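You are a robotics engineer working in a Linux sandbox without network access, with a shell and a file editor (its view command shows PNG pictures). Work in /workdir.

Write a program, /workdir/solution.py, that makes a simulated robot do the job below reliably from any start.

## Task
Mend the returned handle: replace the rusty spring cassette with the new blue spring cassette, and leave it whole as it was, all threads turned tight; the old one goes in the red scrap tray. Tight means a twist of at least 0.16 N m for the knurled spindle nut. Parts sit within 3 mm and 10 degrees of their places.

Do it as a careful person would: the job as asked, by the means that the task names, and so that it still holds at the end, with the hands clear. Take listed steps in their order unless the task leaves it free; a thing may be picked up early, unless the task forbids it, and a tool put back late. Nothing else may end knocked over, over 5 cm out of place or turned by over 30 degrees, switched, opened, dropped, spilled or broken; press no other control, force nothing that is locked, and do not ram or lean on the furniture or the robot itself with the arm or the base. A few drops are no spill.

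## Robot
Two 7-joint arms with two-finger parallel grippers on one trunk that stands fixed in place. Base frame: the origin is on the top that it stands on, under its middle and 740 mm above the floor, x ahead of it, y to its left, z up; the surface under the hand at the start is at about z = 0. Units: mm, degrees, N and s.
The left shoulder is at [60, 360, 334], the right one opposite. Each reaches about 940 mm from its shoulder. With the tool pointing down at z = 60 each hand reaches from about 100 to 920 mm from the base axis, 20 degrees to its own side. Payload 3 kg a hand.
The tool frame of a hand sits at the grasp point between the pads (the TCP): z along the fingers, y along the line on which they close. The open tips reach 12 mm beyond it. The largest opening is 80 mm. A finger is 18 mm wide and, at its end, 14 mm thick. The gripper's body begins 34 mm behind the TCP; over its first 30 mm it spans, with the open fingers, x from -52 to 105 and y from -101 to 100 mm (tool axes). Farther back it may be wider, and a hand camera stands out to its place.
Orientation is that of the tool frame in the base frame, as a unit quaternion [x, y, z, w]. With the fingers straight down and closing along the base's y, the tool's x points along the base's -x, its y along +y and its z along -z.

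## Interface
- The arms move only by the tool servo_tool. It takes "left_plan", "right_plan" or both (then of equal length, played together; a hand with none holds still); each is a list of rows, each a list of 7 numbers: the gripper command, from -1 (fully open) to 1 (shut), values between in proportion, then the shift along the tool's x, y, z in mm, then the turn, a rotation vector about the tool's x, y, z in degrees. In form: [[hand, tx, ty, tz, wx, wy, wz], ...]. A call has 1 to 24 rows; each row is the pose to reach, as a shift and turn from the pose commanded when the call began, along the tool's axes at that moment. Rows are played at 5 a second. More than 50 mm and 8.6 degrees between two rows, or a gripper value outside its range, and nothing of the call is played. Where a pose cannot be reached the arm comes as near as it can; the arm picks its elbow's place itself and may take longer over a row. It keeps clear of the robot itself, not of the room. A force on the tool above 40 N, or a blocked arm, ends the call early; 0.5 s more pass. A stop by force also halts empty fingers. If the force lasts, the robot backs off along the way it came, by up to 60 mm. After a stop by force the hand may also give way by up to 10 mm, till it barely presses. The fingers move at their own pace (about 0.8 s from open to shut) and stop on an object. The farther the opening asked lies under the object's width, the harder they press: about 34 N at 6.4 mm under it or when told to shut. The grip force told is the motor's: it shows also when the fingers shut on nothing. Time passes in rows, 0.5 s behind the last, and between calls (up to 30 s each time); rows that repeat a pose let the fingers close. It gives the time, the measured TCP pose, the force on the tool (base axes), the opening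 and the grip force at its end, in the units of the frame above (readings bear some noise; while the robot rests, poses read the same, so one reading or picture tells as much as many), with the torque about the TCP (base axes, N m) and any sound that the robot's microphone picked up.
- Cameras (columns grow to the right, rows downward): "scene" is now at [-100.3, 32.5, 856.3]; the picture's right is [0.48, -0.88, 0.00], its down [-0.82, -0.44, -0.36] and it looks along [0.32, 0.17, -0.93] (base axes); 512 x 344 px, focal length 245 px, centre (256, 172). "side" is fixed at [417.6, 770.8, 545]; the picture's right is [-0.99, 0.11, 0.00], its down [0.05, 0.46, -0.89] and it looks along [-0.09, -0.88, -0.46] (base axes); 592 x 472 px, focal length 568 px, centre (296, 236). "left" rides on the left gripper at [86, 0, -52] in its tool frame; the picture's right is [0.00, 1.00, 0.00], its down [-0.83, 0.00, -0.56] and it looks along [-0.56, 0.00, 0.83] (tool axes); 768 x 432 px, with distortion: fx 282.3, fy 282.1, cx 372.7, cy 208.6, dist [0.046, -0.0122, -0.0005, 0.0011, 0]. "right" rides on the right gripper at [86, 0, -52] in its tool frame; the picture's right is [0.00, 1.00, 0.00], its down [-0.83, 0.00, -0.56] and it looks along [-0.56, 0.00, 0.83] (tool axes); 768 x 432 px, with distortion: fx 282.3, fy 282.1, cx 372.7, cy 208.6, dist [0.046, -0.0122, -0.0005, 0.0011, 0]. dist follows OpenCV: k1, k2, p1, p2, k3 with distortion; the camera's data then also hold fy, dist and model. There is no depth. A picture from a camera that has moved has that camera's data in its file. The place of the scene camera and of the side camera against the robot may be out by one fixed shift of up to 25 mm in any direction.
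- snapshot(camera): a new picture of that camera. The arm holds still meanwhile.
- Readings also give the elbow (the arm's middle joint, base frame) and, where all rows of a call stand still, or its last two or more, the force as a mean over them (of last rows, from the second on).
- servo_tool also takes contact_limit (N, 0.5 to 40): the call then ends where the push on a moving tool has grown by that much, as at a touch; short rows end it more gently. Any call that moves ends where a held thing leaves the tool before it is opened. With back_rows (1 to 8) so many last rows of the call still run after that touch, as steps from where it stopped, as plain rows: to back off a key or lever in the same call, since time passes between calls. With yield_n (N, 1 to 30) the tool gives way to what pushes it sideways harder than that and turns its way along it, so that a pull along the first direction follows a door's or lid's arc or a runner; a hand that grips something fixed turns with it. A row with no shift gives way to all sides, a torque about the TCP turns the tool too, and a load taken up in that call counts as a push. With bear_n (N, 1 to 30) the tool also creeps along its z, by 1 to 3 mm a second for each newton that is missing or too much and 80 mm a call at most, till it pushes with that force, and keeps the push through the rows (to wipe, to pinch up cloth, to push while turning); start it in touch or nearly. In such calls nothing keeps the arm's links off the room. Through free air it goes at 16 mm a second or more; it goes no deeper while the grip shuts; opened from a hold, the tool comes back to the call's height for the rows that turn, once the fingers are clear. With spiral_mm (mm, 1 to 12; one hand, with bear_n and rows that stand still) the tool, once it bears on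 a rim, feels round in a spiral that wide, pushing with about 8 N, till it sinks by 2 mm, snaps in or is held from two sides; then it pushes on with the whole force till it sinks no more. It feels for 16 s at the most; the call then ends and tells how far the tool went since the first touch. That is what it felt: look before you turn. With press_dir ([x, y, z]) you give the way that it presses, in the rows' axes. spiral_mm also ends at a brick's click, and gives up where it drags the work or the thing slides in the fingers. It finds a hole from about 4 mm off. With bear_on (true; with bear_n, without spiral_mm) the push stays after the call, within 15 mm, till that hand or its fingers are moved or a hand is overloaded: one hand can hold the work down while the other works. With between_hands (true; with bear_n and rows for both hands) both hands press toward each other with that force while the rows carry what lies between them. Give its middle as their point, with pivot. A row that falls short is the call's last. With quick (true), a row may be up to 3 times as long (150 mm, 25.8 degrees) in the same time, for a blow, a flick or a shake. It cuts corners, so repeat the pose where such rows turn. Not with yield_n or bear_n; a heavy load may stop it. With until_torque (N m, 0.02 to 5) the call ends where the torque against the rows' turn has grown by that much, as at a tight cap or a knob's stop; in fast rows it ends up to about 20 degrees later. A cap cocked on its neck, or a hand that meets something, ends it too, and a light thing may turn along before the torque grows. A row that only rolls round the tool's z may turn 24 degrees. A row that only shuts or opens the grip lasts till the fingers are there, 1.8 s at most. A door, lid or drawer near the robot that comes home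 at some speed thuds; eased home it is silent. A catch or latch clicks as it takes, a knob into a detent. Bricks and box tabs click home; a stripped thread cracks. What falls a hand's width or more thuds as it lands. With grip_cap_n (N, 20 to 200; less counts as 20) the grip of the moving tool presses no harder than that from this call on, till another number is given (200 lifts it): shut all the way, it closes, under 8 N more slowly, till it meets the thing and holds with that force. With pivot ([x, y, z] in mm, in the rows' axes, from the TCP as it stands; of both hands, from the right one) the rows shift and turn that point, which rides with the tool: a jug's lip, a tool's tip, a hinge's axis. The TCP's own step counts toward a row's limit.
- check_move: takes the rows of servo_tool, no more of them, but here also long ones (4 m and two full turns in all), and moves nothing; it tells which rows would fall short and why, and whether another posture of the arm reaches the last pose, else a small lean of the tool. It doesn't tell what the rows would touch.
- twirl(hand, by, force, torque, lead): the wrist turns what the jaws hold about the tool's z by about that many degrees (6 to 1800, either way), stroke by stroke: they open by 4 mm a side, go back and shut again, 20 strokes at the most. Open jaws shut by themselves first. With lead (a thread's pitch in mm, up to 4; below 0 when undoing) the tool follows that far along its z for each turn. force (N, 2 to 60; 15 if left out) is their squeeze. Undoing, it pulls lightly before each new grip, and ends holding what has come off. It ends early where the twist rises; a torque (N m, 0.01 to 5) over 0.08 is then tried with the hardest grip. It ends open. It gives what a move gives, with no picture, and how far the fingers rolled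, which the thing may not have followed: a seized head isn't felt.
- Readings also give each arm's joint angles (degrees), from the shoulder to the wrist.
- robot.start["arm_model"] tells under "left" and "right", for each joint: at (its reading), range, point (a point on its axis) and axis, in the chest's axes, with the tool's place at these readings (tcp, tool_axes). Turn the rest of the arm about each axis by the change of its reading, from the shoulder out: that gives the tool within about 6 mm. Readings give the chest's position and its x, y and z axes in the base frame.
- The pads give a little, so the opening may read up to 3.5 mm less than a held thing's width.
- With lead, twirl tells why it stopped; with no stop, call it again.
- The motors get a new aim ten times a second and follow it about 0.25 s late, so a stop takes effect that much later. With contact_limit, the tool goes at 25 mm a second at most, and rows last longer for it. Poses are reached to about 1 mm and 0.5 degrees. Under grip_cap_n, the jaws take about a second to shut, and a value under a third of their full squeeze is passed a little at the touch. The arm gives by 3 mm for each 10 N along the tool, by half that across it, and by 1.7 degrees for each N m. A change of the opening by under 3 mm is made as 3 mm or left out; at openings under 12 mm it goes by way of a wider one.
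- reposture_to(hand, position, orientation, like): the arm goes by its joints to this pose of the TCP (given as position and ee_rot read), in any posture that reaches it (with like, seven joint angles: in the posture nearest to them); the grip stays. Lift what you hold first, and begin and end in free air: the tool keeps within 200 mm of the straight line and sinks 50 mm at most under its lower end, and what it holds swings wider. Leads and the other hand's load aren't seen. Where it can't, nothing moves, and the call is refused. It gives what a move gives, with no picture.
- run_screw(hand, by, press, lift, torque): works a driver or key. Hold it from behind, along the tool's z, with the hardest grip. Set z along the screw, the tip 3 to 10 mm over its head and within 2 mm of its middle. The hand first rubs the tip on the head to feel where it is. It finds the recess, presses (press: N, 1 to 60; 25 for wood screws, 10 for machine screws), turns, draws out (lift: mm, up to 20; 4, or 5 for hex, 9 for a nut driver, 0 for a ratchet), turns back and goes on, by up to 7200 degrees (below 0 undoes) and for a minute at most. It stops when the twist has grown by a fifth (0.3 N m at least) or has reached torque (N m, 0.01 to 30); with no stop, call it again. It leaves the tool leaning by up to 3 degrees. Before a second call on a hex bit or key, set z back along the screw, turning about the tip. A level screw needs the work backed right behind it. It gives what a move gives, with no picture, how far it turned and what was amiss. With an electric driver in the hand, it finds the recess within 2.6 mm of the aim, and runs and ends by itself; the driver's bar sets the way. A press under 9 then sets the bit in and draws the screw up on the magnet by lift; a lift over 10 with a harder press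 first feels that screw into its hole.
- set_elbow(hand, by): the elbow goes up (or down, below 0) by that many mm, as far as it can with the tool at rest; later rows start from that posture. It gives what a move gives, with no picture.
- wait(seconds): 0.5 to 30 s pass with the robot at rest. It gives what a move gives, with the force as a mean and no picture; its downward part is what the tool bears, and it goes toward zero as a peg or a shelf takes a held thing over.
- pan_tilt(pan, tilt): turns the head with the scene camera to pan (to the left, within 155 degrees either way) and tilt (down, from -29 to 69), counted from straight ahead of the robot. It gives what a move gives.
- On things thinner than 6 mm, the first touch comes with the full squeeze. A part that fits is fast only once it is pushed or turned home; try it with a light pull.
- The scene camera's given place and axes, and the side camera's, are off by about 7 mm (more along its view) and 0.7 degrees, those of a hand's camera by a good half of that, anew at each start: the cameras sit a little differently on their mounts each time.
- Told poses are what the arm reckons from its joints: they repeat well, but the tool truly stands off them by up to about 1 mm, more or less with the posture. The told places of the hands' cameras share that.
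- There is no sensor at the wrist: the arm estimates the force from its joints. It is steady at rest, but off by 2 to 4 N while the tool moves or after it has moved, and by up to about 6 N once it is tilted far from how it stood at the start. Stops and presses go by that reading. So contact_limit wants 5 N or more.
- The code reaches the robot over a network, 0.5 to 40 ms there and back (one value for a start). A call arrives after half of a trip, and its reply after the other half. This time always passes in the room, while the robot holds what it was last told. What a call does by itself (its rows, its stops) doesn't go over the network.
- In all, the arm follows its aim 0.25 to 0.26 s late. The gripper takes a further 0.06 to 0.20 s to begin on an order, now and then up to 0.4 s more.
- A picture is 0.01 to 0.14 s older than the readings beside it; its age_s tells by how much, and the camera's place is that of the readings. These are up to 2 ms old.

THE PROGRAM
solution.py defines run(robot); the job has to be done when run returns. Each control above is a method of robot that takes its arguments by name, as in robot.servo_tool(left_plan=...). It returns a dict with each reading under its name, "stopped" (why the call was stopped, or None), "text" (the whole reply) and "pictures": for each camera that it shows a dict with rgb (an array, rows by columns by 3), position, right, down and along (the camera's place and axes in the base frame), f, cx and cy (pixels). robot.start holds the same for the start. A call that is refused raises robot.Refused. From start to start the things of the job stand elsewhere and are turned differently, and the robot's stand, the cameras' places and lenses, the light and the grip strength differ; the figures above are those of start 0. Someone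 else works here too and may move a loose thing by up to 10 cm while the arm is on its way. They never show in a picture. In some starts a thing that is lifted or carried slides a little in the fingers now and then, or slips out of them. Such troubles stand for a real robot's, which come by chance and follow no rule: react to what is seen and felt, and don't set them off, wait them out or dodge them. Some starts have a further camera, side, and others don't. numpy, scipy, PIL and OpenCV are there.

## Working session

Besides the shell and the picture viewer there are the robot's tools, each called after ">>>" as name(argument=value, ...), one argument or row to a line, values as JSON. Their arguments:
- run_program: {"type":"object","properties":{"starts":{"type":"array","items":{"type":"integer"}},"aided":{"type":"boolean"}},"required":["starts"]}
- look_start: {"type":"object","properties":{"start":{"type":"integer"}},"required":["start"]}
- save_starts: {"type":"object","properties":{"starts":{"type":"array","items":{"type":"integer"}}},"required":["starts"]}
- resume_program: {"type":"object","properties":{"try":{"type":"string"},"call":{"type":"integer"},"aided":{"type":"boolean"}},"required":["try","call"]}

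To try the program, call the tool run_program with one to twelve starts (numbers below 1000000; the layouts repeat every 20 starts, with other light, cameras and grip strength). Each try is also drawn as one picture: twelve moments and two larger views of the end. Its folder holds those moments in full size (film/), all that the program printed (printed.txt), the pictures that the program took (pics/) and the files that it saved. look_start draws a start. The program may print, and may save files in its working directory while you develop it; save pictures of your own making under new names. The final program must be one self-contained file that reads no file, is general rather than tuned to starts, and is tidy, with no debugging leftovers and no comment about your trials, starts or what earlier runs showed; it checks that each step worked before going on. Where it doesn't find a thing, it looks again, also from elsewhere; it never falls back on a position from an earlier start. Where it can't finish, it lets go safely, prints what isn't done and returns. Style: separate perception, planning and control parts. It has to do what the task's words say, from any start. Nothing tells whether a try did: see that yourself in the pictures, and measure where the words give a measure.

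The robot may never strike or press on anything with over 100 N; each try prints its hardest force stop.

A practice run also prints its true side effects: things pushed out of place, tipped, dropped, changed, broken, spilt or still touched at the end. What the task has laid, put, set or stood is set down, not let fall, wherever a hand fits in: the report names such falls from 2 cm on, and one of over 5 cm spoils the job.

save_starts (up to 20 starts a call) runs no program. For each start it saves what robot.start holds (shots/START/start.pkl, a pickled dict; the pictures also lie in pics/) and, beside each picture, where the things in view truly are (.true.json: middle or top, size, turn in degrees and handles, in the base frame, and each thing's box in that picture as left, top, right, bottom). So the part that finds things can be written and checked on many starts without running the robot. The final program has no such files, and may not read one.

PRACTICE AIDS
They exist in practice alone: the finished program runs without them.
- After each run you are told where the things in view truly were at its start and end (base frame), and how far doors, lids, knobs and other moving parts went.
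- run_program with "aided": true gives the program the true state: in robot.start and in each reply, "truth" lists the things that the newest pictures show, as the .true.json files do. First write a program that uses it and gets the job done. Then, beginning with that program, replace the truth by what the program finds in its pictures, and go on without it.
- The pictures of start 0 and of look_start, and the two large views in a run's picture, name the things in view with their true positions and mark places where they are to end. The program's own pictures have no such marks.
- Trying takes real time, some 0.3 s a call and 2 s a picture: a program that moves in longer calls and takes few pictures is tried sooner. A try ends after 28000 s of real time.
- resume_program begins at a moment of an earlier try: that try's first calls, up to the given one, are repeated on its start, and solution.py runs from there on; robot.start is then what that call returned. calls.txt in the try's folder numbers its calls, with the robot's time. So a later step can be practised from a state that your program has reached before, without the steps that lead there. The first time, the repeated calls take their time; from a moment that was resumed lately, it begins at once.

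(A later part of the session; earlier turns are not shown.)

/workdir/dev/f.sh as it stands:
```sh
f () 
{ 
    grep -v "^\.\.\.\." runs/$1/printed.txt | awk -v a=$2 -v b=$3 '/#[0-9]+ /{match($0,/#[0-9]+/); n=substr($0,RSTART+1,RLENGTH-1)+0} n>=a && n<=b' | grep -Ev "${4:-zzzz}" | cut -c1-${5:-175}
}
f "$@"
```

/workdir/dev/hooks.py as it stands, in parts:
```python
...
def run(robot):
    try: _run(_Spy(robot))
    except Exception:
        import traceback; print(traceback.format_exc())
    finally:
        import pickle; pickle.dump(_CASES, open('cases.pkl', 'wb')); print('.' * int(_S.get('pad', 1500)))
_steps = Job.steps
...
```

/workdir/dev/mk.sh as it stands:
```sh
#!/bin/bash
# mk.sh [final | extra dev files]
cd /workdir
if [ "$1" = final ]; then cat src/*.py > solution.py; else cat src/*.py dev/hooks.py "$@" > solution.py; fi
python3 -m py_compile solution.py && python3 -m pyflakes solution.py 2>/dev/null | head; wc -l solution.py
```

```bash
cd /workdir && awk '/leg rusty spr None/{f=1} f' runs/053_start6/printed.txt | grep -v " look " | head -50 | cut -c1-190
```

```text
  leg rusty spr None 6.2s
  leg rusty spr None 6.1s
  leg rusty spr None 6.1s
   #37 446s r servo3 grip_c=40 (309.1 135.0 128.4 y60.1 t5.0) f[0,2,2] op0.2/0  
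   #38 448s r repos  (299.1 178.9 100.7 y119.9 t25.1) q[73,34,-2,104,-20,60,-36] f[0,1,0] op0.2/0  dq 2
   #39 449s r servo3  (312.2 155.1 49.9 y119.9 t25.1) f[0,1,1] op0.2/0  
   #40 450s r servo1  (314.7 151.5 40.2 y119.8 t25.0) f[0,1,1] op0.2/0  
   #41 452s r servo8 contac=6 (314.6 151.3 31.6 y119.8 t25.0) f[0,2,1] op0.2/0 row8 TOUCH 
   #42 458s r servo24 bear_n=8 (213.2 152.4 27.8 y119.6 t25.0) f[7,2,7] op0.0/0  
   #43 459s r servo4  (193.8 179.0 92.6 y119.8 t25.0) f[0,1,0] op0.2/0  
   #44 460s r servo1  (197.5 179.3 95.6 y119.8 t24.9) f[-1,1,-1] op0.2/0 T0.14  
The rusty spring cassette: it had to be drawn out of a tight place. Trying again.
   #45 461s r servo1  (197.3 179.3 95.4 y119.8 t24.9) f[-1,1,-1] op57.5/0 T0.13  
   #46 462s r repos  (197.9 179.2 149.7 y119.8 t24.9) q[77,26,4,109,-19,66,-28] f[0,1,-1] op57.5/0  dq 1
   #47 463s r repos  (222.2 188.3 199.2 y74.8 t33.8) q[74,34,0,88,-1,92,-1] f[0,3,0] op57.5/0  dq 1
   #49 465s r repos  (230.4 114.5 200.0 y120.0 t10.2) q[71,7,2,130,-10,51,-41] f[2,2,0] op57.5/0  dq 4
  spindle rusty spr (299.7 -20.1 80.0 y104.6 t0.0) dz 0.0 share 0.00 TRUE [217.0, 151.0, 7.0] y-71.0 t0
  spindle rusty spr (299.7 -20.1 80.0 y-0.4 t0.0) dz 0.0 share 0.00 TRUE [217.0, 151.0, 7.0] y-71.0 t0
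  fallen rusty spr 2 0.79 (216 153 7) t0 b0 | 0.79 (216 153 7) t0 b0 | 0.47 (219 148 20) t73 b-52 TRUE [217.0, 151.0, 7.0] y-71.0 t0
   #51 470s r repos  (174.3 153.0 115.5 y-179.9 t33.9) q[96,19,-12,131,-52,39,-52] f[0,0,0] op57.5/0 T0.17  dq 3
   #53 472s r repos  (231.8 148.3 122.9 y164.8 t5.0) q[73,18,-1,130,-9,32,-86] f[0,1,-1] op57.5/0  dq 1
   #55 475s r repos  (208.6 139.2 122.2 y60.1 t4.9) q[72,17,1,130,2,38,12] f[0,1,1] op57.5/0  dq 0
  find rusty spr 12 (215.2 153.7 0.0 y-71.4 t0.0) share 0.96 TRUE [217.0, 151.0, 7.0] y-71.0 t0
  find rusty spr 12 (214.6 154.3 0.0 y-69.3 t0.0) share 0.59 TRUE [217.0, 151.0, 7.0] y-71.0 t0
  find rusty spr 12 (216.6 154.0 0.0 y-72.4 t0.0) share 0.60 TRUE [217.0, 151.0, 7.0] y-71.0 t0
  INSPECT rusty spr 3 0.85 (216 154 7) t0 b0 | 0.85 (216 154 7) t0 b0 TRUE [217.0, 151.0, 7.0] y-71.0 t0
  find rusty spr 3 (215.2 153.7 0.0 y-71.4 t0.0) share 0.96 TRUE [217.0, 151.0, 7.0] y-71.0 t0
  find rusty spr 3 (214.6 154.3 0.0 y-69.3 t0.0) share 0.59 TRUE [217.0, 151.0, 7.0] y-71.0 t0
  find rusty spr 3 (216.6 154.0 0.0 y-72.4 t0.0) share 0.61 TRUE [217.0, 151.0, 7.0] y-71.0 t0
  leg rusty spr ('right', '(215.3 152.1 16.9 y93.6 t10.0)', 'aside 0', 'direct', 'cost 3.0') 3.5s
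   #57 483s r repos  (216.2 139.0 91.0 y93.8 t9.7) q[65,19,7,139,6,13,-28] f[2,1,1] op57.5/0  dq 2
  find rusty spr 12 (215.4 154.9 0.0 y-71.8 t0.0) share 0.51 TRUE [217.0, 151.0, 7.0] y-71.0 t0
   #59 484s r servo1  (215.9 139.2 91.1 y93.6 t9.8) f[2,1,0] op57.5/0  
   #60 485s r servo2  (216.2 146.1 56.2 y93.1 t10.1) f[0,0,0] op57.5/0  
   #61 487s r servo9 contac=10 (215.6 153.0 16.4 y93.1 t10.1) f[2,2,0] op57.5/0  
   #62 489s r servo3 grip_c=40 (215.6 153.1 16.5 y93.1 t10.2) f[2,1,0] op36.6/38  
   #63 490s r servo2  (216.1 144.7 60.8 y93.1 t10.1) f[2,1,-1] op36.6/37  
   #64 493s r repos  (287.1 250.3 66.4 y14.5 t10.3) q[76,38,-6,108,-11,29,66] f[0,1,-1] op36.6/37  dq 0
  find_tray (291.0 258.8 0.0 y-0.4 t0.0)
   #66 494s r repos  (289.0 257.7 65.8 y14.4 t10.3) q[76,39,-6,106,-10,30,66] f[0,0,0] op36.6/38  dq 0
   #67 498s r servo17 contac=6 (289.1 258.6 20.5 y14.4 t10.5) f[0,-1,4] op36.6/38  
   #68 499s r servo1  (289.0 258.4 20.3 y14.5 t10.5) f[1,1,-1] op57.5/0  
   #69 501s r servo4  (275.8 254.5 91.5 y14.5 t10.5) f[0,1,-1] op57.5/0  
  find_tray (290.7 261.2 0.0 y-0.3 t0.0)
  find rusty spr 12 (290.2 258.9 4.0 y-147.9 t0.0) share 0.62 TRUE [287.0, 257.0, 11.0] y-150.0 t0
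Done: put the rusty cassette in the scrap tray
  leg blue spri ('left', '(206.9 19.4 18.8 y158.8 t30.0)', 'aside 0', 'relay', 'cost 9.3') 5.1s
   #71 508s r repos  (244.7 158.5 280.6 y7.7 t5.1) q[74,2,-3,124,-6,51,67] f[1,2,0] op57.5/0  dq 0
   #72 510s r repos  (184.4 10.0 388.3 y4.5 t0.3) q[70,-30,1,140,0,70,67] f[0,2,-1] op57.5/0  dq 1
   #73 511s r repos  (439.0 -128.0 389.6 y-10.8 t11.5) q[57,-22,-27,132,2,68,43] f[-1,1,0] op57.5/0  dq 4
```

```bash
cd /workdir && sed -i "s/_S.get('pad', 1500)/_S.get('pad', 2600)/" dev/hooks.py && dev/mk.sh dev/drops.py; cat dev/ds.sh
```

```text
2188 solution.py
#!/bin/bash
# ds.sh RUNPREFIX : short summary of a run with drops
cd /workdir; for d in $(ls -d runs/$1_* | sort -V); do echo "== $d done $(grep -c ^Done $d/printed.txt) calls $(wc -l < $d/calls.txt)"; awk '/#[0-9]+ /{match($0,/#[0-9]+/); n=substr($0,RSTART,RLENGTH)} /LANDED|Trying again|Stopped|Traceback|Error|passed its limit/ && !/forced drop/{print "  " n, $0}' $d/printed.txt | sed -E 's/ Trying again.//; s/ spring cassette//g; s/array//g; s/[][(),]//g; s/\. / /g; s/ +/ /g; s/LANDED //; s/.tilt. /t/; s/Not done.*//; s/spindle nut/nut/; s/stop cam/cam/; s/dust cup/cup/' | cut -c1-120 | head -${2:-16}; done
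```

>>> run_program(
  starts=[21,24,27,29,33,34],
  aided=true,
)

```text
start 21: the program ran to its end; ended at 1741 s after 778 calls; force stops 0; side effects: none; picture: runs/054_start21/film.png
truly, at the start (base frame, mm): blue spring cassette middle [358.0, -275.0, 7.0], turned -49.0 degrees; dust cup middle [300.0, -20.0, 100.0], turned -90.0 degrees; red scrap tray top [290.0, 260.0, 4.0], turned -90.0 degrees; handle leaflet middle [539.0, 37.0, 133.0], turned -80.0 degrees; returns carton middle [620.0, 410.0, 65.0], turned -88.0 degrees; foam block middle [870.0, 340.0, 130.0]; test bin middle [620.0, -500.0, 38.0], turned -93.0 degrees; foam block middle [970.0, 340.0, 130.0]; open lock box middle [1000.0, 20.0, 155.0], turned 90.0 degrees
truly, at the end (base frame, mm): blue spring cassette middle [300.0, -22.0, 87.0], turned -89.0 degrees; dust cup middle [300.0, -20.0, 100.0], turned 35.0 degrees; rusty spring cassette middle [289.0, 263.0, 11.0], turned 118.0 degrees; red scrap tray top [290.0, 260.0, 4.0], turned -90.0 degrees; test bin middle [620.0, -500.0, 38.0], turned -93.0 degrees
...............................................................................................................................................................................................................................................................................................................................................................................................................................................................................................................................................................................................................................................................................................................................................................................................................................................................................................................................................................................................................................................................................................................................................................................................................................................................................................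....................................................................................................................................................................................................................................................................................................................................................................................................................................................................................................................................................................................................................................................................................................................................................................................................................................................................................................................................................................................................................................................................................................................................................................................................................................................................................................

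start 24: the program ran to its end; ended at 2046 s after 685 calls; force stops 0; side effects: spring scrap was pushed out of place; picture: runs/054_start24/film.png
truly, at the start (base frame, mm): blue spring cassette middle [351.0, -225.0, 7.0], turned 161.0 degrees; dust cup middle [300.0, -20.0, 100.0], turned -90.0 degrees; red scrap tray top [290.0, 260.0, 4.0], turned -90.0 degrees; handle leaflet middle [537.0, -37.0, 133.0], turned -91.0 degrees; returns carton middle [620.0, 410.0, 65.0], turned -88.0 degrees; red scrap tray middle [290.0, 260.0, 13.0], turned -90.0 degrees; foam block middle [870.0, 340.0, 130.0]; test bin middle [620.0, -500.0, 38.0], turned -93.0 degrees
truly, at the end (base frame, mm): blue spring cassette middle [351.0, -225.0, 7.0], turned 161.0 degrees; stop cam middle [301.0, -73.0, 85.0], turned -91.0 degrees; knurled spindle nut middle [299.0, 33.0, 86.0], turned -13.0 degrees; dust cup middle [139.0, -80.0, 20.0], turned -141.0 degrees; rusty spring cassette middle [299.0, 151.0, 7.0], turned 101.0 degrees; red scrap tray top [326.0, 248.0, 4.0], turned -128.0 degrees
.............................................................................................................................................................................................................................................................................................................................................................................................................................................................................................................................................................................................................................................................................................................................................................................................................................................................................................................................................................................................................................................................................................................................................................................................................................................................................................................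......................................................................................................................................................................................................................................................................................................................................................................................................................................................................................................................................................................................................................................................................................................................................................................................................................................................................................................................................................................................................................................................................................................................................................................................................................................................................................

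start 27: the program ran to its end; ended at 2031 s after 872 calls; force stops 0; side effects: none; picture: runs/054_start27/film.png
truly, at the start (base frame, mm): blue spring cassette middle [293.0, -276.0, 7.0], turned -120.0 degrees; dust cup middle [300.0, -20.0, 100.0], turned -90.0 degrees; red scrap tray top [290.0, 260.0, 4.0], turned -90.0 degrees; returns carton middle [620.0, 410.0, 65.0], turned -88.0 degrees; foam block middle [870.0, 340.0, 130.0]; handle leaflet middle [520.0, 1.0, 133.0], turned -94.0 degrees
truly, at the end (base frame, mm): blue spring cassette middle [300.0, -22.0, 87.0], turned -91.0 degrees; dust cup middle [300.0, -20.0, 100.0], turned 110.0 degrees; rusty spring cassette middle [289.0, 259.0, 11.0], turned -93.0 degrees; red scrap tray top [290.0, 260.0, 4.0], turned -90.0 degrees
...............................................................................................................................................................................................................................................................................................................................................................................................................................................................................................................................................................................................................................................................................................................................................................................................................................................................................................................................................................................................................................................................................................................................................................................................................................................................................................................................................................................................................................................................................................................................................................................................................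....................................................................................................................................................................................................................................................................................................................................................................................................................................................................................................................................................................................................................................................................................................................................................................................................................................................................................................................................................................................

start 29: the program ran to its end; ended at 1663 s after 779 calls; force stops 0; side effects: none; picture: runs/054_start29/film.png
truly, at the start (base frame, mm): blue spring cassette middle [162.0, -210.0, 7.0], turned 79.0 degrees; dust cup middle [300.0, -20.0, 100.0], turned -90.0 degrees; red scrap tray top [290.0, 260.0, 4.0], turned -90.0 degrees; handle leaflet middle [568.0, -97.0, 133.0], turned -100.0 degrees; returns carton middle [620.0, 410.0, 65.0], turned -88.0 degrees; foam block middle [870.0, 340.0, 130.0]; foam block middle [970.0, 340.0, 130.0]; test bin middle [620.0, -500.0, 38.0], turned -93.0 degrees
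truly, at the end (base frame, mm): blue spring cassette middle [300.0, -23.0, 87.0], turned -90.0 degrees; dust cup middle [300.0, -20.0, 100.0], turned 93.0 degrees; rusty spring cassette middle [285.0, 267.0, 11.0], turned -176.0 degrees; red scrap tray top [290.0, 268.0, 4.0], turned -87.0 degrees
.................................................................................................................................................................................................................................................................................................................................................................................................................................................................................................................................................................................................................................................................................................................................................................................................................................................................................................................................................................................................................................................................................................................................................................................................................................................................................................................................................................................................................................................................................................................................................................................................................................................................................................................................................................................................................................................................................................................................................................................................................................................................................................................................................................................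..................................................................................................................................................................................................................................................................................................................................................................................................................

start 33: the program ran to its end; ended at 2093 s after 958 calls; force stops 0; side effects: none; picture: runs/054_start33/film.png
truly, at the start (base frame, mm): blue spring cassette middle [133.0, -135.0, 7.0], turned -4.0 degrees; dust cup middle [300.0, -120.0, 100.0], turned -90.0 degrees; red scrap tray top [290.0, 160.0, 4.0], turned -90.0 degrees; handle leaflet middle [582.0, -152.0, 133.0], turned -96.0 degrees; test bin middle [620.0, -600.0, 38.0], turned -93.0 degrees; red scrap tray middle [290.0, 160.0, 13.0], turned -90.0 degrees; returns carton middle [620.0, 310.0, 65.0], turned -88.0 degrees
truly, at the end (base frame, mm): blue spring cassette middle [300.0, -122.0, 87.0], turned -90.0 degrees; dust cup middle [300.0, -120.0, 100.0], turned -61.0 degrees; rusty spring cassette middle [290.0, 158.0, 11.0], turned -58.0 degrees; red scrap tray top [290.0, 160.0, 4.0], turned -90.0 degrees; test bin middle [620.0, -600.0, 38.0], turned -93.0 degrees
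................................................................................................................................................................................................................................................................................................................................................................................................................................................................................................................................................................................................................................................................................................................................................................................................................................................................................................................................................................................................................................................................................................................................................................................................................................................................................................................................................................................................................................................................................................................................................................................................................................................................................................................................................................................................................................................................................................................................................................................................................................................................................................................................................................................................................................................................................................................................................................................................................................................................................................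...................................................................................................

start 34: the program ran to its end; ended at 2039 s after 978 calls; force stops 0; side effects: none; picture: runs/054_start34/film.png
truly, at the start (base frame, mm): blue spring cassette middle [250.0, -181.0, 7.0], turned -146.0 degrees; dust cup middle [250.0, 30.0, 100.0], turned -90.0 degrees; red scrap tray top [240.0, 310.0, 4.0], turned -90.0 degrees; handle leaflet middle [553.0, -47.0, 133.0], turned -93.0 degrees; returns carton middle [570.0, 460.0, 65.0], turned -88.0 degrees; red scrap tray middle [240.0, 310.0, 13.0], turned -90.0 degrees; foam block middle [820.0, 390.0, 130.0]; open lock box middle [950.0, 70.0, 155.0], turned 90.0 degrees
truly, at the end (base frame, mm): blue spring cassette middle [250.0, 28.0, 87.0], turned -89.0 degrees; dust cup middle [250.0, 30.0, 100.0], turned -167.0 degrees; rusty spring cassette middle [242.0, 312.0, 11.0], turned -16.0 degrees; red scrap tray top [240.0, 310.0, 4.0], turned -90.0 degrees
........................................................................................................................................................................................................................................................................................................................................................................................................................................................................................................................................................................................................................................................................................................................................................................................................................................................................................................................................................................................................................................................................................................................................................................................................................................................................................................................................................................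...........................................................................................................................................................................................................................................................................................................................................................................................................................................................................................................................................................................................................................................................................................................................................................................................................................................................................................................................................................................................................................................................................................................................................................................................................................
```

```bash
cd /workdir && dev/ds.sh 054 24 | awk '/^==/{p=($0~/start24/)} /^==/||p'; grep -nE "leg rusty|LANDED rusty|find_tray|Trying again|Stopped" runs/054_start24/printed.txt | cut -c1-170 | tail -70
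```

```text
== runs/054_start21 done 9 calls 778
== runs/054_start24 done 4 calls 685
 #48 cup -102 -48 20 t0 found -102 -47 0 0
 #59 The cup: it has slipped out of the fingers.
 #152 nut 2 50 86 t0 found 2 50 80 0
 #159 The nut: it has slipped out of the fingers.
 #268 cam found 6 -59 80 0
 #308 rusty -26 184 7 t0 found -23 183 0 0
 #315 The rusty: the jaws did not close on it.
 #340 The rusty: it does not stay in its place.
 #377 The rusty: it does not stay in its place.
 #404 The rusty: it does not stay in its place.
 #446 The rusty: the hand was stopped on its way.
 #474 The rusty: it does not stay in its place.
 #503 The rusty: it does not stay in its place.
 #530 The rusty: it does not stay in its place.
 #559 The rusty: it does not stay in its place.
 #589 The rusty: the hand was stopped on its way.
 #615 The rusty: it does not stay in its place.
 #642 The rusty: it does not stay in its place.
 #679 The rusty: it does not stay in its place.
 #679 Stopped: too many mishaps with the rusty 
== runs/054_start27 done 9 calls 872
== runs/054_start29 done 9 calls 779
== runs/054_start33 done 9 calls 958
== runs/054_start34 done 9 calls 978
531:  leg rusty spr ('right', '(300.2 152.4 18.0 y-94.1 t20.0)', 'aside 0', 'direct', 'cost 7.3') 13.1s
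535:  leg rusty spr ('right', '(300.2 152.2 18.0 y-97.0 t20.0)', 'aside 0', 'direct', 'cost 10.0') 13.3s
539:  leg rusty spr ('right', '(300.3 151.9 18.0 y-91.5 t20.0)', 'aside 0', 'direct', 'cost 5.9') 2.6s
544:  leg rusty spr ('right', '(300.6 152.0 18.0 y-97.1 t20.0)', 'aside 0', 'direct', 'cost 9.2') 13.6s
548:  leg rusty spr ('right', '(300.4 152.3 18.0 y-97.5 t20.0)', 'aside 0', 'direct', 'cost 10.3') 14.6s
555:The rusty spring cassette: it does not stay in its place. Trying again.
581:  leg rusty spr ('right', '(300.3 152.5 18.0 y-94.7 t20.0)', 'aside 0', 'direct', 'cost 7.6') 13.6s
586:  leg rusty spr ('right', '(299.7 151.7 18.0 y-84.6 t20.0)', 'aside 0', 'direct', 'cost 8.2') 13.9s
591:  leg rusty spr ('right', '(300.9 152.2 18.0 y-94.1 t20.0)', 'aside 0', 'direct', 'cost 8.0') 13.9s
595:  leg rusty spr ('right', '(300.3 151.8 18.0 y-96.7 t20.0)', 'aside 0', 'direct', 'cost 8.0') 13.7s
599:  leg rusty spr ('right', '(299.8 151.8 18.0 y-85.8 t20.0)', 'aside 0', 'direct', 'cost 7.6') 14.0s
603:  leg rusty spr ('right', '(299.9 152.0 18.0 y-85.1 t20.0)', 'aside 0', 'direct', 'cost 8.6') 14.3s
607:The rusty spring cassette: it does not stay in its place. Trying again.
651:  leg rusty spr ('right', '(300.1 152.2 18.0 y-94.5 t20.0)', 'aside 0', 'direct', 'cost 7.4') 13.1s
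658:  leg rusty spr ('right', '(299.9 152.3 18.0 y-84.4 t20.0)', 'aside 0', 'direct', 'cost 9.2') 13.5s
663:  leg rusty spr ('right', '(300.3 151.6 18.0 y-87.4 t20.0)', 'aside 0', 'direct', 'cost 6.7') 13.1s
667:  leg rusty spr ('right', '(300.4 152.3 18.0 y-88.0 t20.0)', 'aside 0', 'direct', 'cost 8.3') 13.7s
672:  leg rusty spr ('right', '(301.2 152.5 18.0 y-93.4 t20.0)', 'aside 0', 'direct', 'cost 8.7') 14.4s
679:The rusty spring cassette: the hand was stopped on its way. Trying again.
706:  leg rusty spr ('right', '(300.2 152.9 18.0 y-94.8 t20.0)', 'aside 0', 'direct', 'cost 8.4') 14.1s
712:  leg rusty spr ('right', '(300.3 152.4 18.0 y-84.2 t20.0)', 'aside 0', 'direct', 'cost 9.0') 13.9s
716:  leg rusty spr ('right', '(300.6 152.4 18.0 y-92.3 t20.0)', 'aside 0', 'direct', 'cost 7.4') 14.1s
720:  leg rusty spr ('right', '(299.9 152.2 18.0 y-84.0 t20.0)', 'aside 0', 'direct', 'cost 9.3') 14.5s
725:  leg rusty spr ('right', '(301.1 152.6 18.0 y-90.5 t20.0)', 'aside 0', 'direct', 'cost 5.8') 2.8s
729:The rusty spring cassette: it does not stay in its place. Trying again.
751:  leg rusty spr ('right', '(300.2 152.5 18.0 y-94.5 t20.0)', 'aside 0', 'direct', 'cost 7.9') 13.7s
757:  leg rusty spr ('right', '(300.7 152.1 18.0 y-96.9 t20.0)', 'aside 0', 'direct', 'cost 10.5') 13.7s
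761:  leg rusty spr ('right', '(299.8 151.8 18.0 y-84.3 t20.0)', 'aside 0', 'direct', 'cost 10.0') 14.0s
766:  leg rusty spr ('right', '(300.9 152.0 18.0 y-89.8 t20.0)', 'aside 0', 'direct', 'cost 5.7') 2.6s
770:  leg rusty spr ('right', '(300.5 151.9 18.0 y-86.6 t20.0)', 'aside 0', 'direct', 'cost 7.6') 13.2s
774:  leg rusty spr ('right', '(300.5 151.8 18.0 y-94.4 t20.0)', 'aside 0', 'direct', 'cost 8.8') 13.2s
778:The rusty spring cassette: it does not stay in its place. Trying again.
804:  leg rusty spr ('right', '(300.1 152.7 18.0 y-95.0 t20.0)', 'aside 0', 'direct', 'cost 8.4') 13.3s
810:  leg rusty spr ('right', '(300.5 152.2 18.0 y-91.0 t20.0)', 'aside 0', 'direct', 'cost 7.3') 13.1s
814:  leg rusty spr ('right', '(300.6 152.0 18.0 y-94.5 t20.0)', 'aside 0', 'direct', 'cost 7.5') 13.0s
818:  leg rusty spr ('right', '(300.5 152.2 18.0 y-92.7 t20.0)', 'aside 0', 'direct', 'cost 8.1') 13.3s
822:  leg rusty spr ('right', '(299.8 151.7 18.0 y-86.9 t20.0)', 'aside 0', 'direct', 'cost 8.5') 13.0s
827:The rusty spring cassette: it does not stay in its place. Trying again.
853:  leg rusty spr ('right', '(300.3 152.8 18.0 y-95.3 t20.0)', 'aside 0', 'direct', 'cost 8.6') 13.2s
857:  leg rusty spr ('right', '(299.9 152.0 18.0 y-83.5 t20.0)', 'aside 0', 'direct', 'cost 9.1') 13.4s
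862:  leg rusty spr ('right', '(300.4 151.8 18.0 y-92.4 t20.0)', 'aside 0', 'direct', 'cost 7.0') 12.9s
870:  leg rusty spr ('right', '(300.4 152.0 18.0 y-89.0 t20.0)', 'aside 0', 'direct', 'cost 7.6') 13.1s
875:  leg rusty spr ('right', '(299.9 152.6 18.0 y-86.6 t20.0)', 'aside 0', 'direct', 'cost 8.1') 13.2s
879:The rusty spring cassette: it does not stay in its place. Trying again.
901:  leg rusty spr ('right', '(300.2 152.7 18.0 y-95.6 t20.0)', 'aside 0', 'direct', 'cost 8.7') 13.2s
908:  leg rusty spr ('right', '(300.6 151.8 18.0 y-96.1 t20.0)', 'aside 0', 'direct', 'cost 8.2') 13.3s
912:  leg rusty spr ('right', '(300.3 152.1 18.0 y-84.1 t20.0)', 'aside 0', 'direct', 'cost 10.5') 13.7s
917:  leg rusty spr ('right', '(300.8 152.3 18.0 y-87.7 t20.0)', 'aside 0', 'direct', 'cost 7.0') 13.2s
921:  leg rusty spr ('right', '(299.7 151.8 18.0 y-84.0 t20.0)', 'aside 0', 'direct', 'cost 8.6') 13.8s
929:The rusty spring cassette: the hand was stopped on its way. Trying again.
952:  leg rusty spr ('right', '(300.2 152.8 18.0 y-94.6 t20.0)', 'aside 0', 'direct', 'cost 12.9') 13.2s
956:  leg rusty spr ('right', '(300.0 152.4 18.0 y-85.7 t20.0)', 'aside 0', 'direct', 'cost 14.7') 13.6s
961:  leg rusty spr ('right', '(300.2 152.4 18.0 y-84.0 t20.0)', 'aside 0', 'direct', 'cost 14.6') 14.3s
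965:  leg rusty spr ('right', '(300.3 152.1 18.0 y-89.5 t20.0)', 'aside 0', 'direct', 'cost 12.4') 14.3s
969:  leg rusty spr ('right', '(300.8 151.9 18.0 y-96.5 t20.0)', 'aside 0', 'direct', 'cost 14.4') 13.7s
973:The rusty spring cassette: it does not stay in its place. Trying again.
999:  leg rusty spr ('right', '(300.1 152.5 18.0 y-94.8 t20.0)', 'aside 0', 'direct', 'cost 12.7') 13.4s
1003:  leg rusty spr ('right', '(300.1 152.3 18.0 y-85.8 t20.0)', 'aside 0', 'direct', 'cost 14.5') 13.6s
1007:  leg rusty spr ('right', '(300.4 152.0 18.0 y-93.2 t20.0)', 'aside 0', 'direct', 'cost 11.7') 13.4s
1011:  leg rusty spr ('right', '(300.3 152.2 18.0 y-94.4 t20.0)', 'aside 0', 'direct', 'cost 13.8') 13.2s
1015:  leg rusty spr ('right', '(299.8 151.9 18.0 y-84.7 t20.0)', 'aside 0', 'direct', 'cost 14.8') 14.5s
1019:  leg rusty spr ('right', '(300.3 151.9 18.0 y-87.9 t20.0)', 'aside 0', 'direct', 'cost 11.5') 13.4s
1023:The rusty spring cassette: it does not stay in its place. Trying again.
1068:  leg rusty spr ('right', '(300.2 152.2 18.0 y-94.7 t20.0)', 'aside 0', 'direct', 'cost 12.4') 13.4s
1072:  leg rusty spr ('right', '(299.7 152.3 18.0 y-85.4 t20.0)', 'aside 0', 'direct', 'cost 14.8') 13.7s
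1077:  leg rusty spr ('right', '(301.2 151.8 18.0 y-95.9 t20.0)', 'aside 0', 'direct', 'cost 12.6') 13.3s
1082:  leg rusty spr ('right', '(300.0 151.7 18.0 y-86.1 t20.0)', 'aside 0', 'direct', 'cost 12.3') 13.1s
1086:  leg rusty spr ('right', '(300.5 152.1 18.0 y-97.5 t20.0)', 'aside 0', 'direct', 'cost 15.2') 13.0s
1091:The rusty spring cassette: it does not stay in its place. Trying again.
1092:Stopped: too many mishaps with the rusty spring cassette. Not done: put the rusty cassette in the scrap tray; fit the blue cassette; fit the stop cam; fit the nut an
```

```bash
cd /workdir && dev/f.sh 054_start24 300 345 "INSPECT|find rusty spr 3 " 200 | head -110
```

```text
   #300 709s r repos  (459.5 -40.6 295.9 y127.6 t27.3) q[55,-8,-10,136,-38,47,-60] f[-1,2,0] op80.1/0  dq 3
   #301 712s r repos  (236.6 152.1 260.2 y-165.0 t34.1) q[80,0,-3,135,-51,40,-80] f[-1,2,0] op80.1/0 T-0.15  dq 15
   #302 713s r repos  (237.0 152.5 118.4 y-165.0 t33.9) q[93,19,-19,133,-65,26,-61] f[-1,1,0] op80.1/0 T-0.15  dq 3
   #303 look right {'stop': ([301.0, -73.0, 85.0], -91.0, 180)}
   #304 714s r repos  (269.9 158.8 120.9 y-165.6 t21.3) q[80,20,-10,128,-36,28,-91] f[0,1,0] op80.1/0  dq 1
   #305 716s r repos  (292.9 167.1 125.0 y-164.8 t4.8) q[67,22,-1,124,-7,32,-123] f[0,0,0] op80.1/0  dq 1
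   #306 look right {'stop': ([301.0, -73.0, 85.0], -91.0, 180)}
   #307 719s r repos  (277.9 147.2 125.0 y90.1 t4.8) q[67,21,0,124,-3,40,-21] f[0,2,-1] op80.1/0  dq 1
   #308 look right {'stop': ([301.0, -73.0, 85.0], -91.0, 180)}
  find rusty spr 12 (276.8 163.8 0.0 y140.9 t0.0) share 0.96 TRUE [274.0, 164.0, 7.0] y141.0 t0
  find rusty spr 12 (275.9 163.5 0.0 y139.2 t0.0) share 0.61 TRUE [274.0, 164.0, 7.0] y141.0 t0
  find rusty spr 12 (276.5 164.6 0.0 y141.2 t0.0) share 0.65 TRUE [274.0, 164.0, 7.0] y141.0 t0
LANDED rusty spring cassette (array([-26., 184.,   7.]), 'tilt', 0) found (array([-23., 183.,   0.]), 0)
  leg rusty spr ('right', '(285.6 179.6 18.0 y140.9 t20.0)', 'aside -18', 'direct', 'cost 12.2') 13.4s
   #309 737s r repos  (265.6 195.6 89.1 y141.0 t19.9) q[77,32,-4,111,-22,48,-51] f[-1,1,0] op80.1/0  dq 2
   #310 look right {'stop': ([301.0, -73.0, 85.0], -91.0, 180)}
  find rusty spr 12 (276.3 163.8 0.0 y141.1 t0.0) share 0.88 TRUE [274.0, 164.0, 7.0] y141.0 t0
   #311 738s r servo1  (265.7 195.6 89.1 y140.9 t19.8) f[-1,0,0] op80.1/0  
   #312 739s r servo2  (274.5 187.9 56.0 y141.2 t19.9) f[-2,2,1] op80.1/0  
   #313 742s r servo9 contac=10 (284.9 180.4 19.6 y141.2 t19.8) f[-2,4,6] op79.7/0  
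   #314 743s r servo1 contac=10 (284.7 180.5 19.5 y140.8 t20.2) f[-2,4,6] op79.6/0  
   #315 744s r servo3 grip_c=40 (285.9 185.0 19.8 y141.7 t20.0) f[0,15,1] op3.6/30 T0.43  
The rusty spring cassette: the jaws did not close on it. Trying again.
   #316 746s r servo1  (286.2 186.1 19.5 y141.9 t20.0) f[-2,2,-1] op57.0/0  
   #317 748s r servo4  (264.7 195.2 87.3 y141.1 t20.4) f[-1,1,-1] op57.0/0  
   #318 749s r servo1  (265.7 196.2 88.4 y141.0 t19.7) f[-1,1,-3] op57.0/0  
   #319 750s r repos  (235.8 174.5 199.3 y165.1 t34.1) q[86,16,-6,121,-41,55,-58] f[-2,3,-2] op57.0/0 T-0.23  dq 3
   #320 look right {'stop': ([301.0, -73.0, 85.0], -91.0, 180)}
   #321 752s r repos  (313.2 154.6 199.9 y165.2 t10.1) q[70,14,-4,122,-13,43,-90] f[1,0,0] op57.0/0  dq 1
   #322 look right {'stop': ([301.0, -73.0, 85.0], -91.0, 180)}
  spindle rusty spr (300.2 -19.6 101.0 y-101.5 t0.0) dz 21.0 share 0.21 TRUE [299.0, 151.0, 7.0] y101.0 t0
  spindle rusty spr (300.2 -19.6 110.0 y-65.3 t0.0) dz 30.0 share 0.13 TRUE [299.0, 151.0, 7.0] y101.0 t0
  fallen rusty spr 2 0.79 (299 150 7) t0 b0 | 0.79 (299 150 7) t0 b0 | 0.44 (294 153 20) t76 b154 TRUE [299.0, 151.0, 7.0] y101.0 t0
   #323 755s r repos  (259.0 161.4 116.0 y165.0 t34.0) q[86,24,-10,122,-45,45,-52] f[-1,0,-1] op57.0/0  dq 4
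   #324 look right {'stop': ([301.0, -73.0, 85.0], -91.0, 180)}
   #325 757s r repos  (313.6 142.5 122.1 y149.8 t4.8) q[63,21,1,124,-9,35,-79] f[-1,0,-3] op57.0/0  dq 3
   #326 look right {'stop': ([301.0, -73.0, 85.0], -91.0, 180)}
   #327 761s r repos  (303.5 165.3 122.8 y-105.1 t4.7) q[61,22,4,125,-1,29,-190] f[-1,2,1] op57.0/0  dq 3
   #328 look right {'stop': ([301.0, -73.0, 85.0], -91.0, 180)}
  find rusty spr 12 (300.0 149.6 0.0 y100.3 t0.0) share 0.88 TRUE [299.0, 151.0, 7.0] y101.0 t0
  find rusty spr 12 (300.2 149.4 0.0 y101.3 t0.0) share 0.68 TRUE [299.0, 151.0, 7.0] y101.0 t0
  find rusty spr 12 (299.9 149.2 0.0 y101.1 t0.0) share 0.62 TRUE [299.0, 151.0, 7.0] y101.0 t0
  leg rusty spr ('right', '(300.2 152.7 18.0 y-94.7 t20.0)', 'aside 0', 'direct', 'cost 7.8') 13.4s
   #329 778s r repos  (302.3 178.7 89.1 y-94.5 t20.2) q[64,37,3,101,-9,62,-192] f[-1,3,-1] op57.0/0 T0.15  dq 5
   #330 look right {'stop': ([301.0, -73.0, 85.0], -91.0, 180)}
  find rusty spr 12 (300.0 148.8 0.0 y16.2 t0.0) share 0.60 TRUE [299.0, 151.0, 7.0] y101.0 t0
  leg rusty spr ('right', '(299.9 151.9 18.0 y-88.8 t20.0)', 'aside 0', 'direct', 'cost 7.6') 13.3s
   #331 793s r repos  (299.3 177.9 88.7 y-88.9 t19.9) q[42,40,30,101,-29,66,-185] f[-2,2,0] op57.0/0  dq 0
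   #332 look right {'stop': ([301.0, -73.0, 85.0], -91.0, 180)}
  find rusty spr 12 (300.5 149.0 0.0 y-77.1 t0.0) share 0.51 TRUE [299.0, 151.0, 7.0] y101.0 t0
  leg rusty spr ('right', '(300.6 152.1 18.0 y-92.1 t20.0)', 'aside 0', 'direct', 'cost 6.3') 13.0s
   #333 807s r servo1  (301.7 177.7 88.6 y-92.1 t19.9) f[-2,1,1] op57.0/0 T0.23  
   #334 look right {'stop': ([301.0, -73.0, 85.0], -91.0, 180)}
  find rusty spr 12 (299.9 149.1 0.0 y127.8 t0.0) share 0.54 TRUE [299.0, 151.0, 7.0] y101.0 t0
  leg rusty spr ('right', '(300.3 152.1 18.0 y-97.2 t20.0)', 'aside 0', 'direct', 'cost 9.4') 13.7s
   #335 822s r repos  (303.2 178.2 88.9 y-97.1 t20.1) q[65,37,2,100,-7,62,-191] f[-1,1,-1] op57.0/0 T0.15  dq 3
   #336 look right {'stop': ([301.0, -73.0, 85.0], -91.0, 180)}
  find rusty spr 12 (300.0 149.1 0.0 y90.9 t0.0) share 0.46 TRUE [299.0, 151.0, 7.0] y101.0 t0
  find rusty spr 120 (300.0 149.1 0.0 y90.9 t0.0) share 0.46 TRUE [299.0, 151.0, 7.0] y101.0 t0
  leg rusty spr ('right', '(300.0 152.2 18.0 y-89.1 t20.0)', 'aside 0', 'direct', 'cost 6.1') 12.7s
   #337 837s r repos  (299.1 178.0 88.0 y-88.9 t20.2) q[42,41,30,101,-29,66,-185] f[-2,0,-1] op57.0/0  dq 0
   #338 look right {'stop': ([301.0, -73.0, 85.0], -91.0, 180)}
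  find rusty spr 12 (300.0 148.6 0.0 y-74.5 t0.0) share 0.49 TRUE [299.0, 151.0, 7.0] y101.0 t0
  find rusty spr 120 (300.0 148.6 0.0 y-74.5 t0.0) share 0.49 TRUE [299.0, 151.0, 7.0] y101.0 t0
  leg rusty spr ('right', '(300.0 151.7 18.0 y-89.5 t20.0)', 'aside 0', 'direct', 'cost 5.7') 2.5s
   #339 841s r servo1  (299.0 177.8 89.0 y-89.5 t20.1) f[0,2,-2] op57.0/0  
   #340 look right {'stop': ([301.0, -73.0, 85.0], -91.0, 180)}
  find rusty spr 12 (300.5 148.7 0.0 y107.8 t0.0) share 0.46 TRUE [299.0, 151.0, 7.0] y101.0 t0
  find rusty spr 120 (300.5 148.7 0.0 y107.8 t0.0) share 0.46 TRUE [299.0, 151.0, 7.0] y101.0 t0
The rusty spring cassette: it does not stay in its place. Trying again.
   #341 842s r servo1  (298.9 177.9 89.0 y-89.5 t20.1) f[-1,1,-2] op57.0/0  
   #342 844s r repos  (303.0 152.7 102.0 y-100.6 t17.4) q[76,24,-9,126,-28,28,-167] f[-1,1,-2] op57.0/0 T-0.15  dq 3
   #343 846s r repos  (279.2 113.0 199.0 y-119.9 t33.9) q[114,7,-53,151,-25,-10,-152] f[-2,1,-3] op57.0/0 T-0.31  dq 2
   #344 look right {'stop': ([301.0, -73.0, 85.0], -91.0, 180)}
   #345 848s r repos  (320.4 149.0 194.1 y-119.1 t23.5) q[93,11,-30,137,-10,11,-166] f[-2,-1,0] op57.0/0  dq 4
```

```bash
cd /workdir && cat dev/crop.py | head -30; grep -n "find_tray\|DROP" runs/054_start24/printed.txt | cut -c1-150; python3 dev/crop.py 3 2 110 054_start24:303,306,310,320,322,330:285,185,10
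```

```text
# crop.py cols k half run:call:x,y,z ... -> v/a.png
import sys; sys.path.insert(0,'/workdir/dev')
exec(open('/workdir/dev/tp.py').read()); from pic import files
cols,k,half=int(sys.argv[1]),float(sys.argv[2]),int(sys.argv[3]); ims=[]
for a in sys.argv[4:]:
    run,calls,p=a.split(':'); p=np.array([float(x) for x in p.split(',')])
    for c in calls.split(','):
        d=load(files(run)[int(c)]); v=View(d,np.zeros(6)); u=np.clip(v.project(p[None])[0],0,[767,431]).astype(int)
        im=cv2.copyMakeBorder(d['rgb'],200,200,200,200,0)[u[1]+200-half:u[1]+200+half,u[0]+200-half:u[0]+200+half]
        im=cv2.resize(im,None,fx=k,fy=k,interpolation=cv2.INTER_CUBIC); cv2.putText(im,'%s:%s d%.0f'%(run[4:],c,np.linalg.norm(v.place-p)),(3,12),0,.4,(255,255,0),1); ims.append(im)
sheet(ims,cols)
9:  find_tray (287.5 254.6 0.0 y-0.4 t0.0)
42:DROP dust cup at (201.3 -65.1 128.9 y-18.9 t0.1) rel [-100.  -46.]
142:DROP spindle nut at (301.3 30.9 126.1 y-30.8 t0.2) rel [ 1. 51.]
314:DROP stop cam at (301.1 -49.9 124.2 y90.8 t0.2) rel [  1. -30.]
397:DROP rusty spring cassette at (333.0 109.2 133.8 y-52.3 t1.5) rel [ 36. 126.]
```

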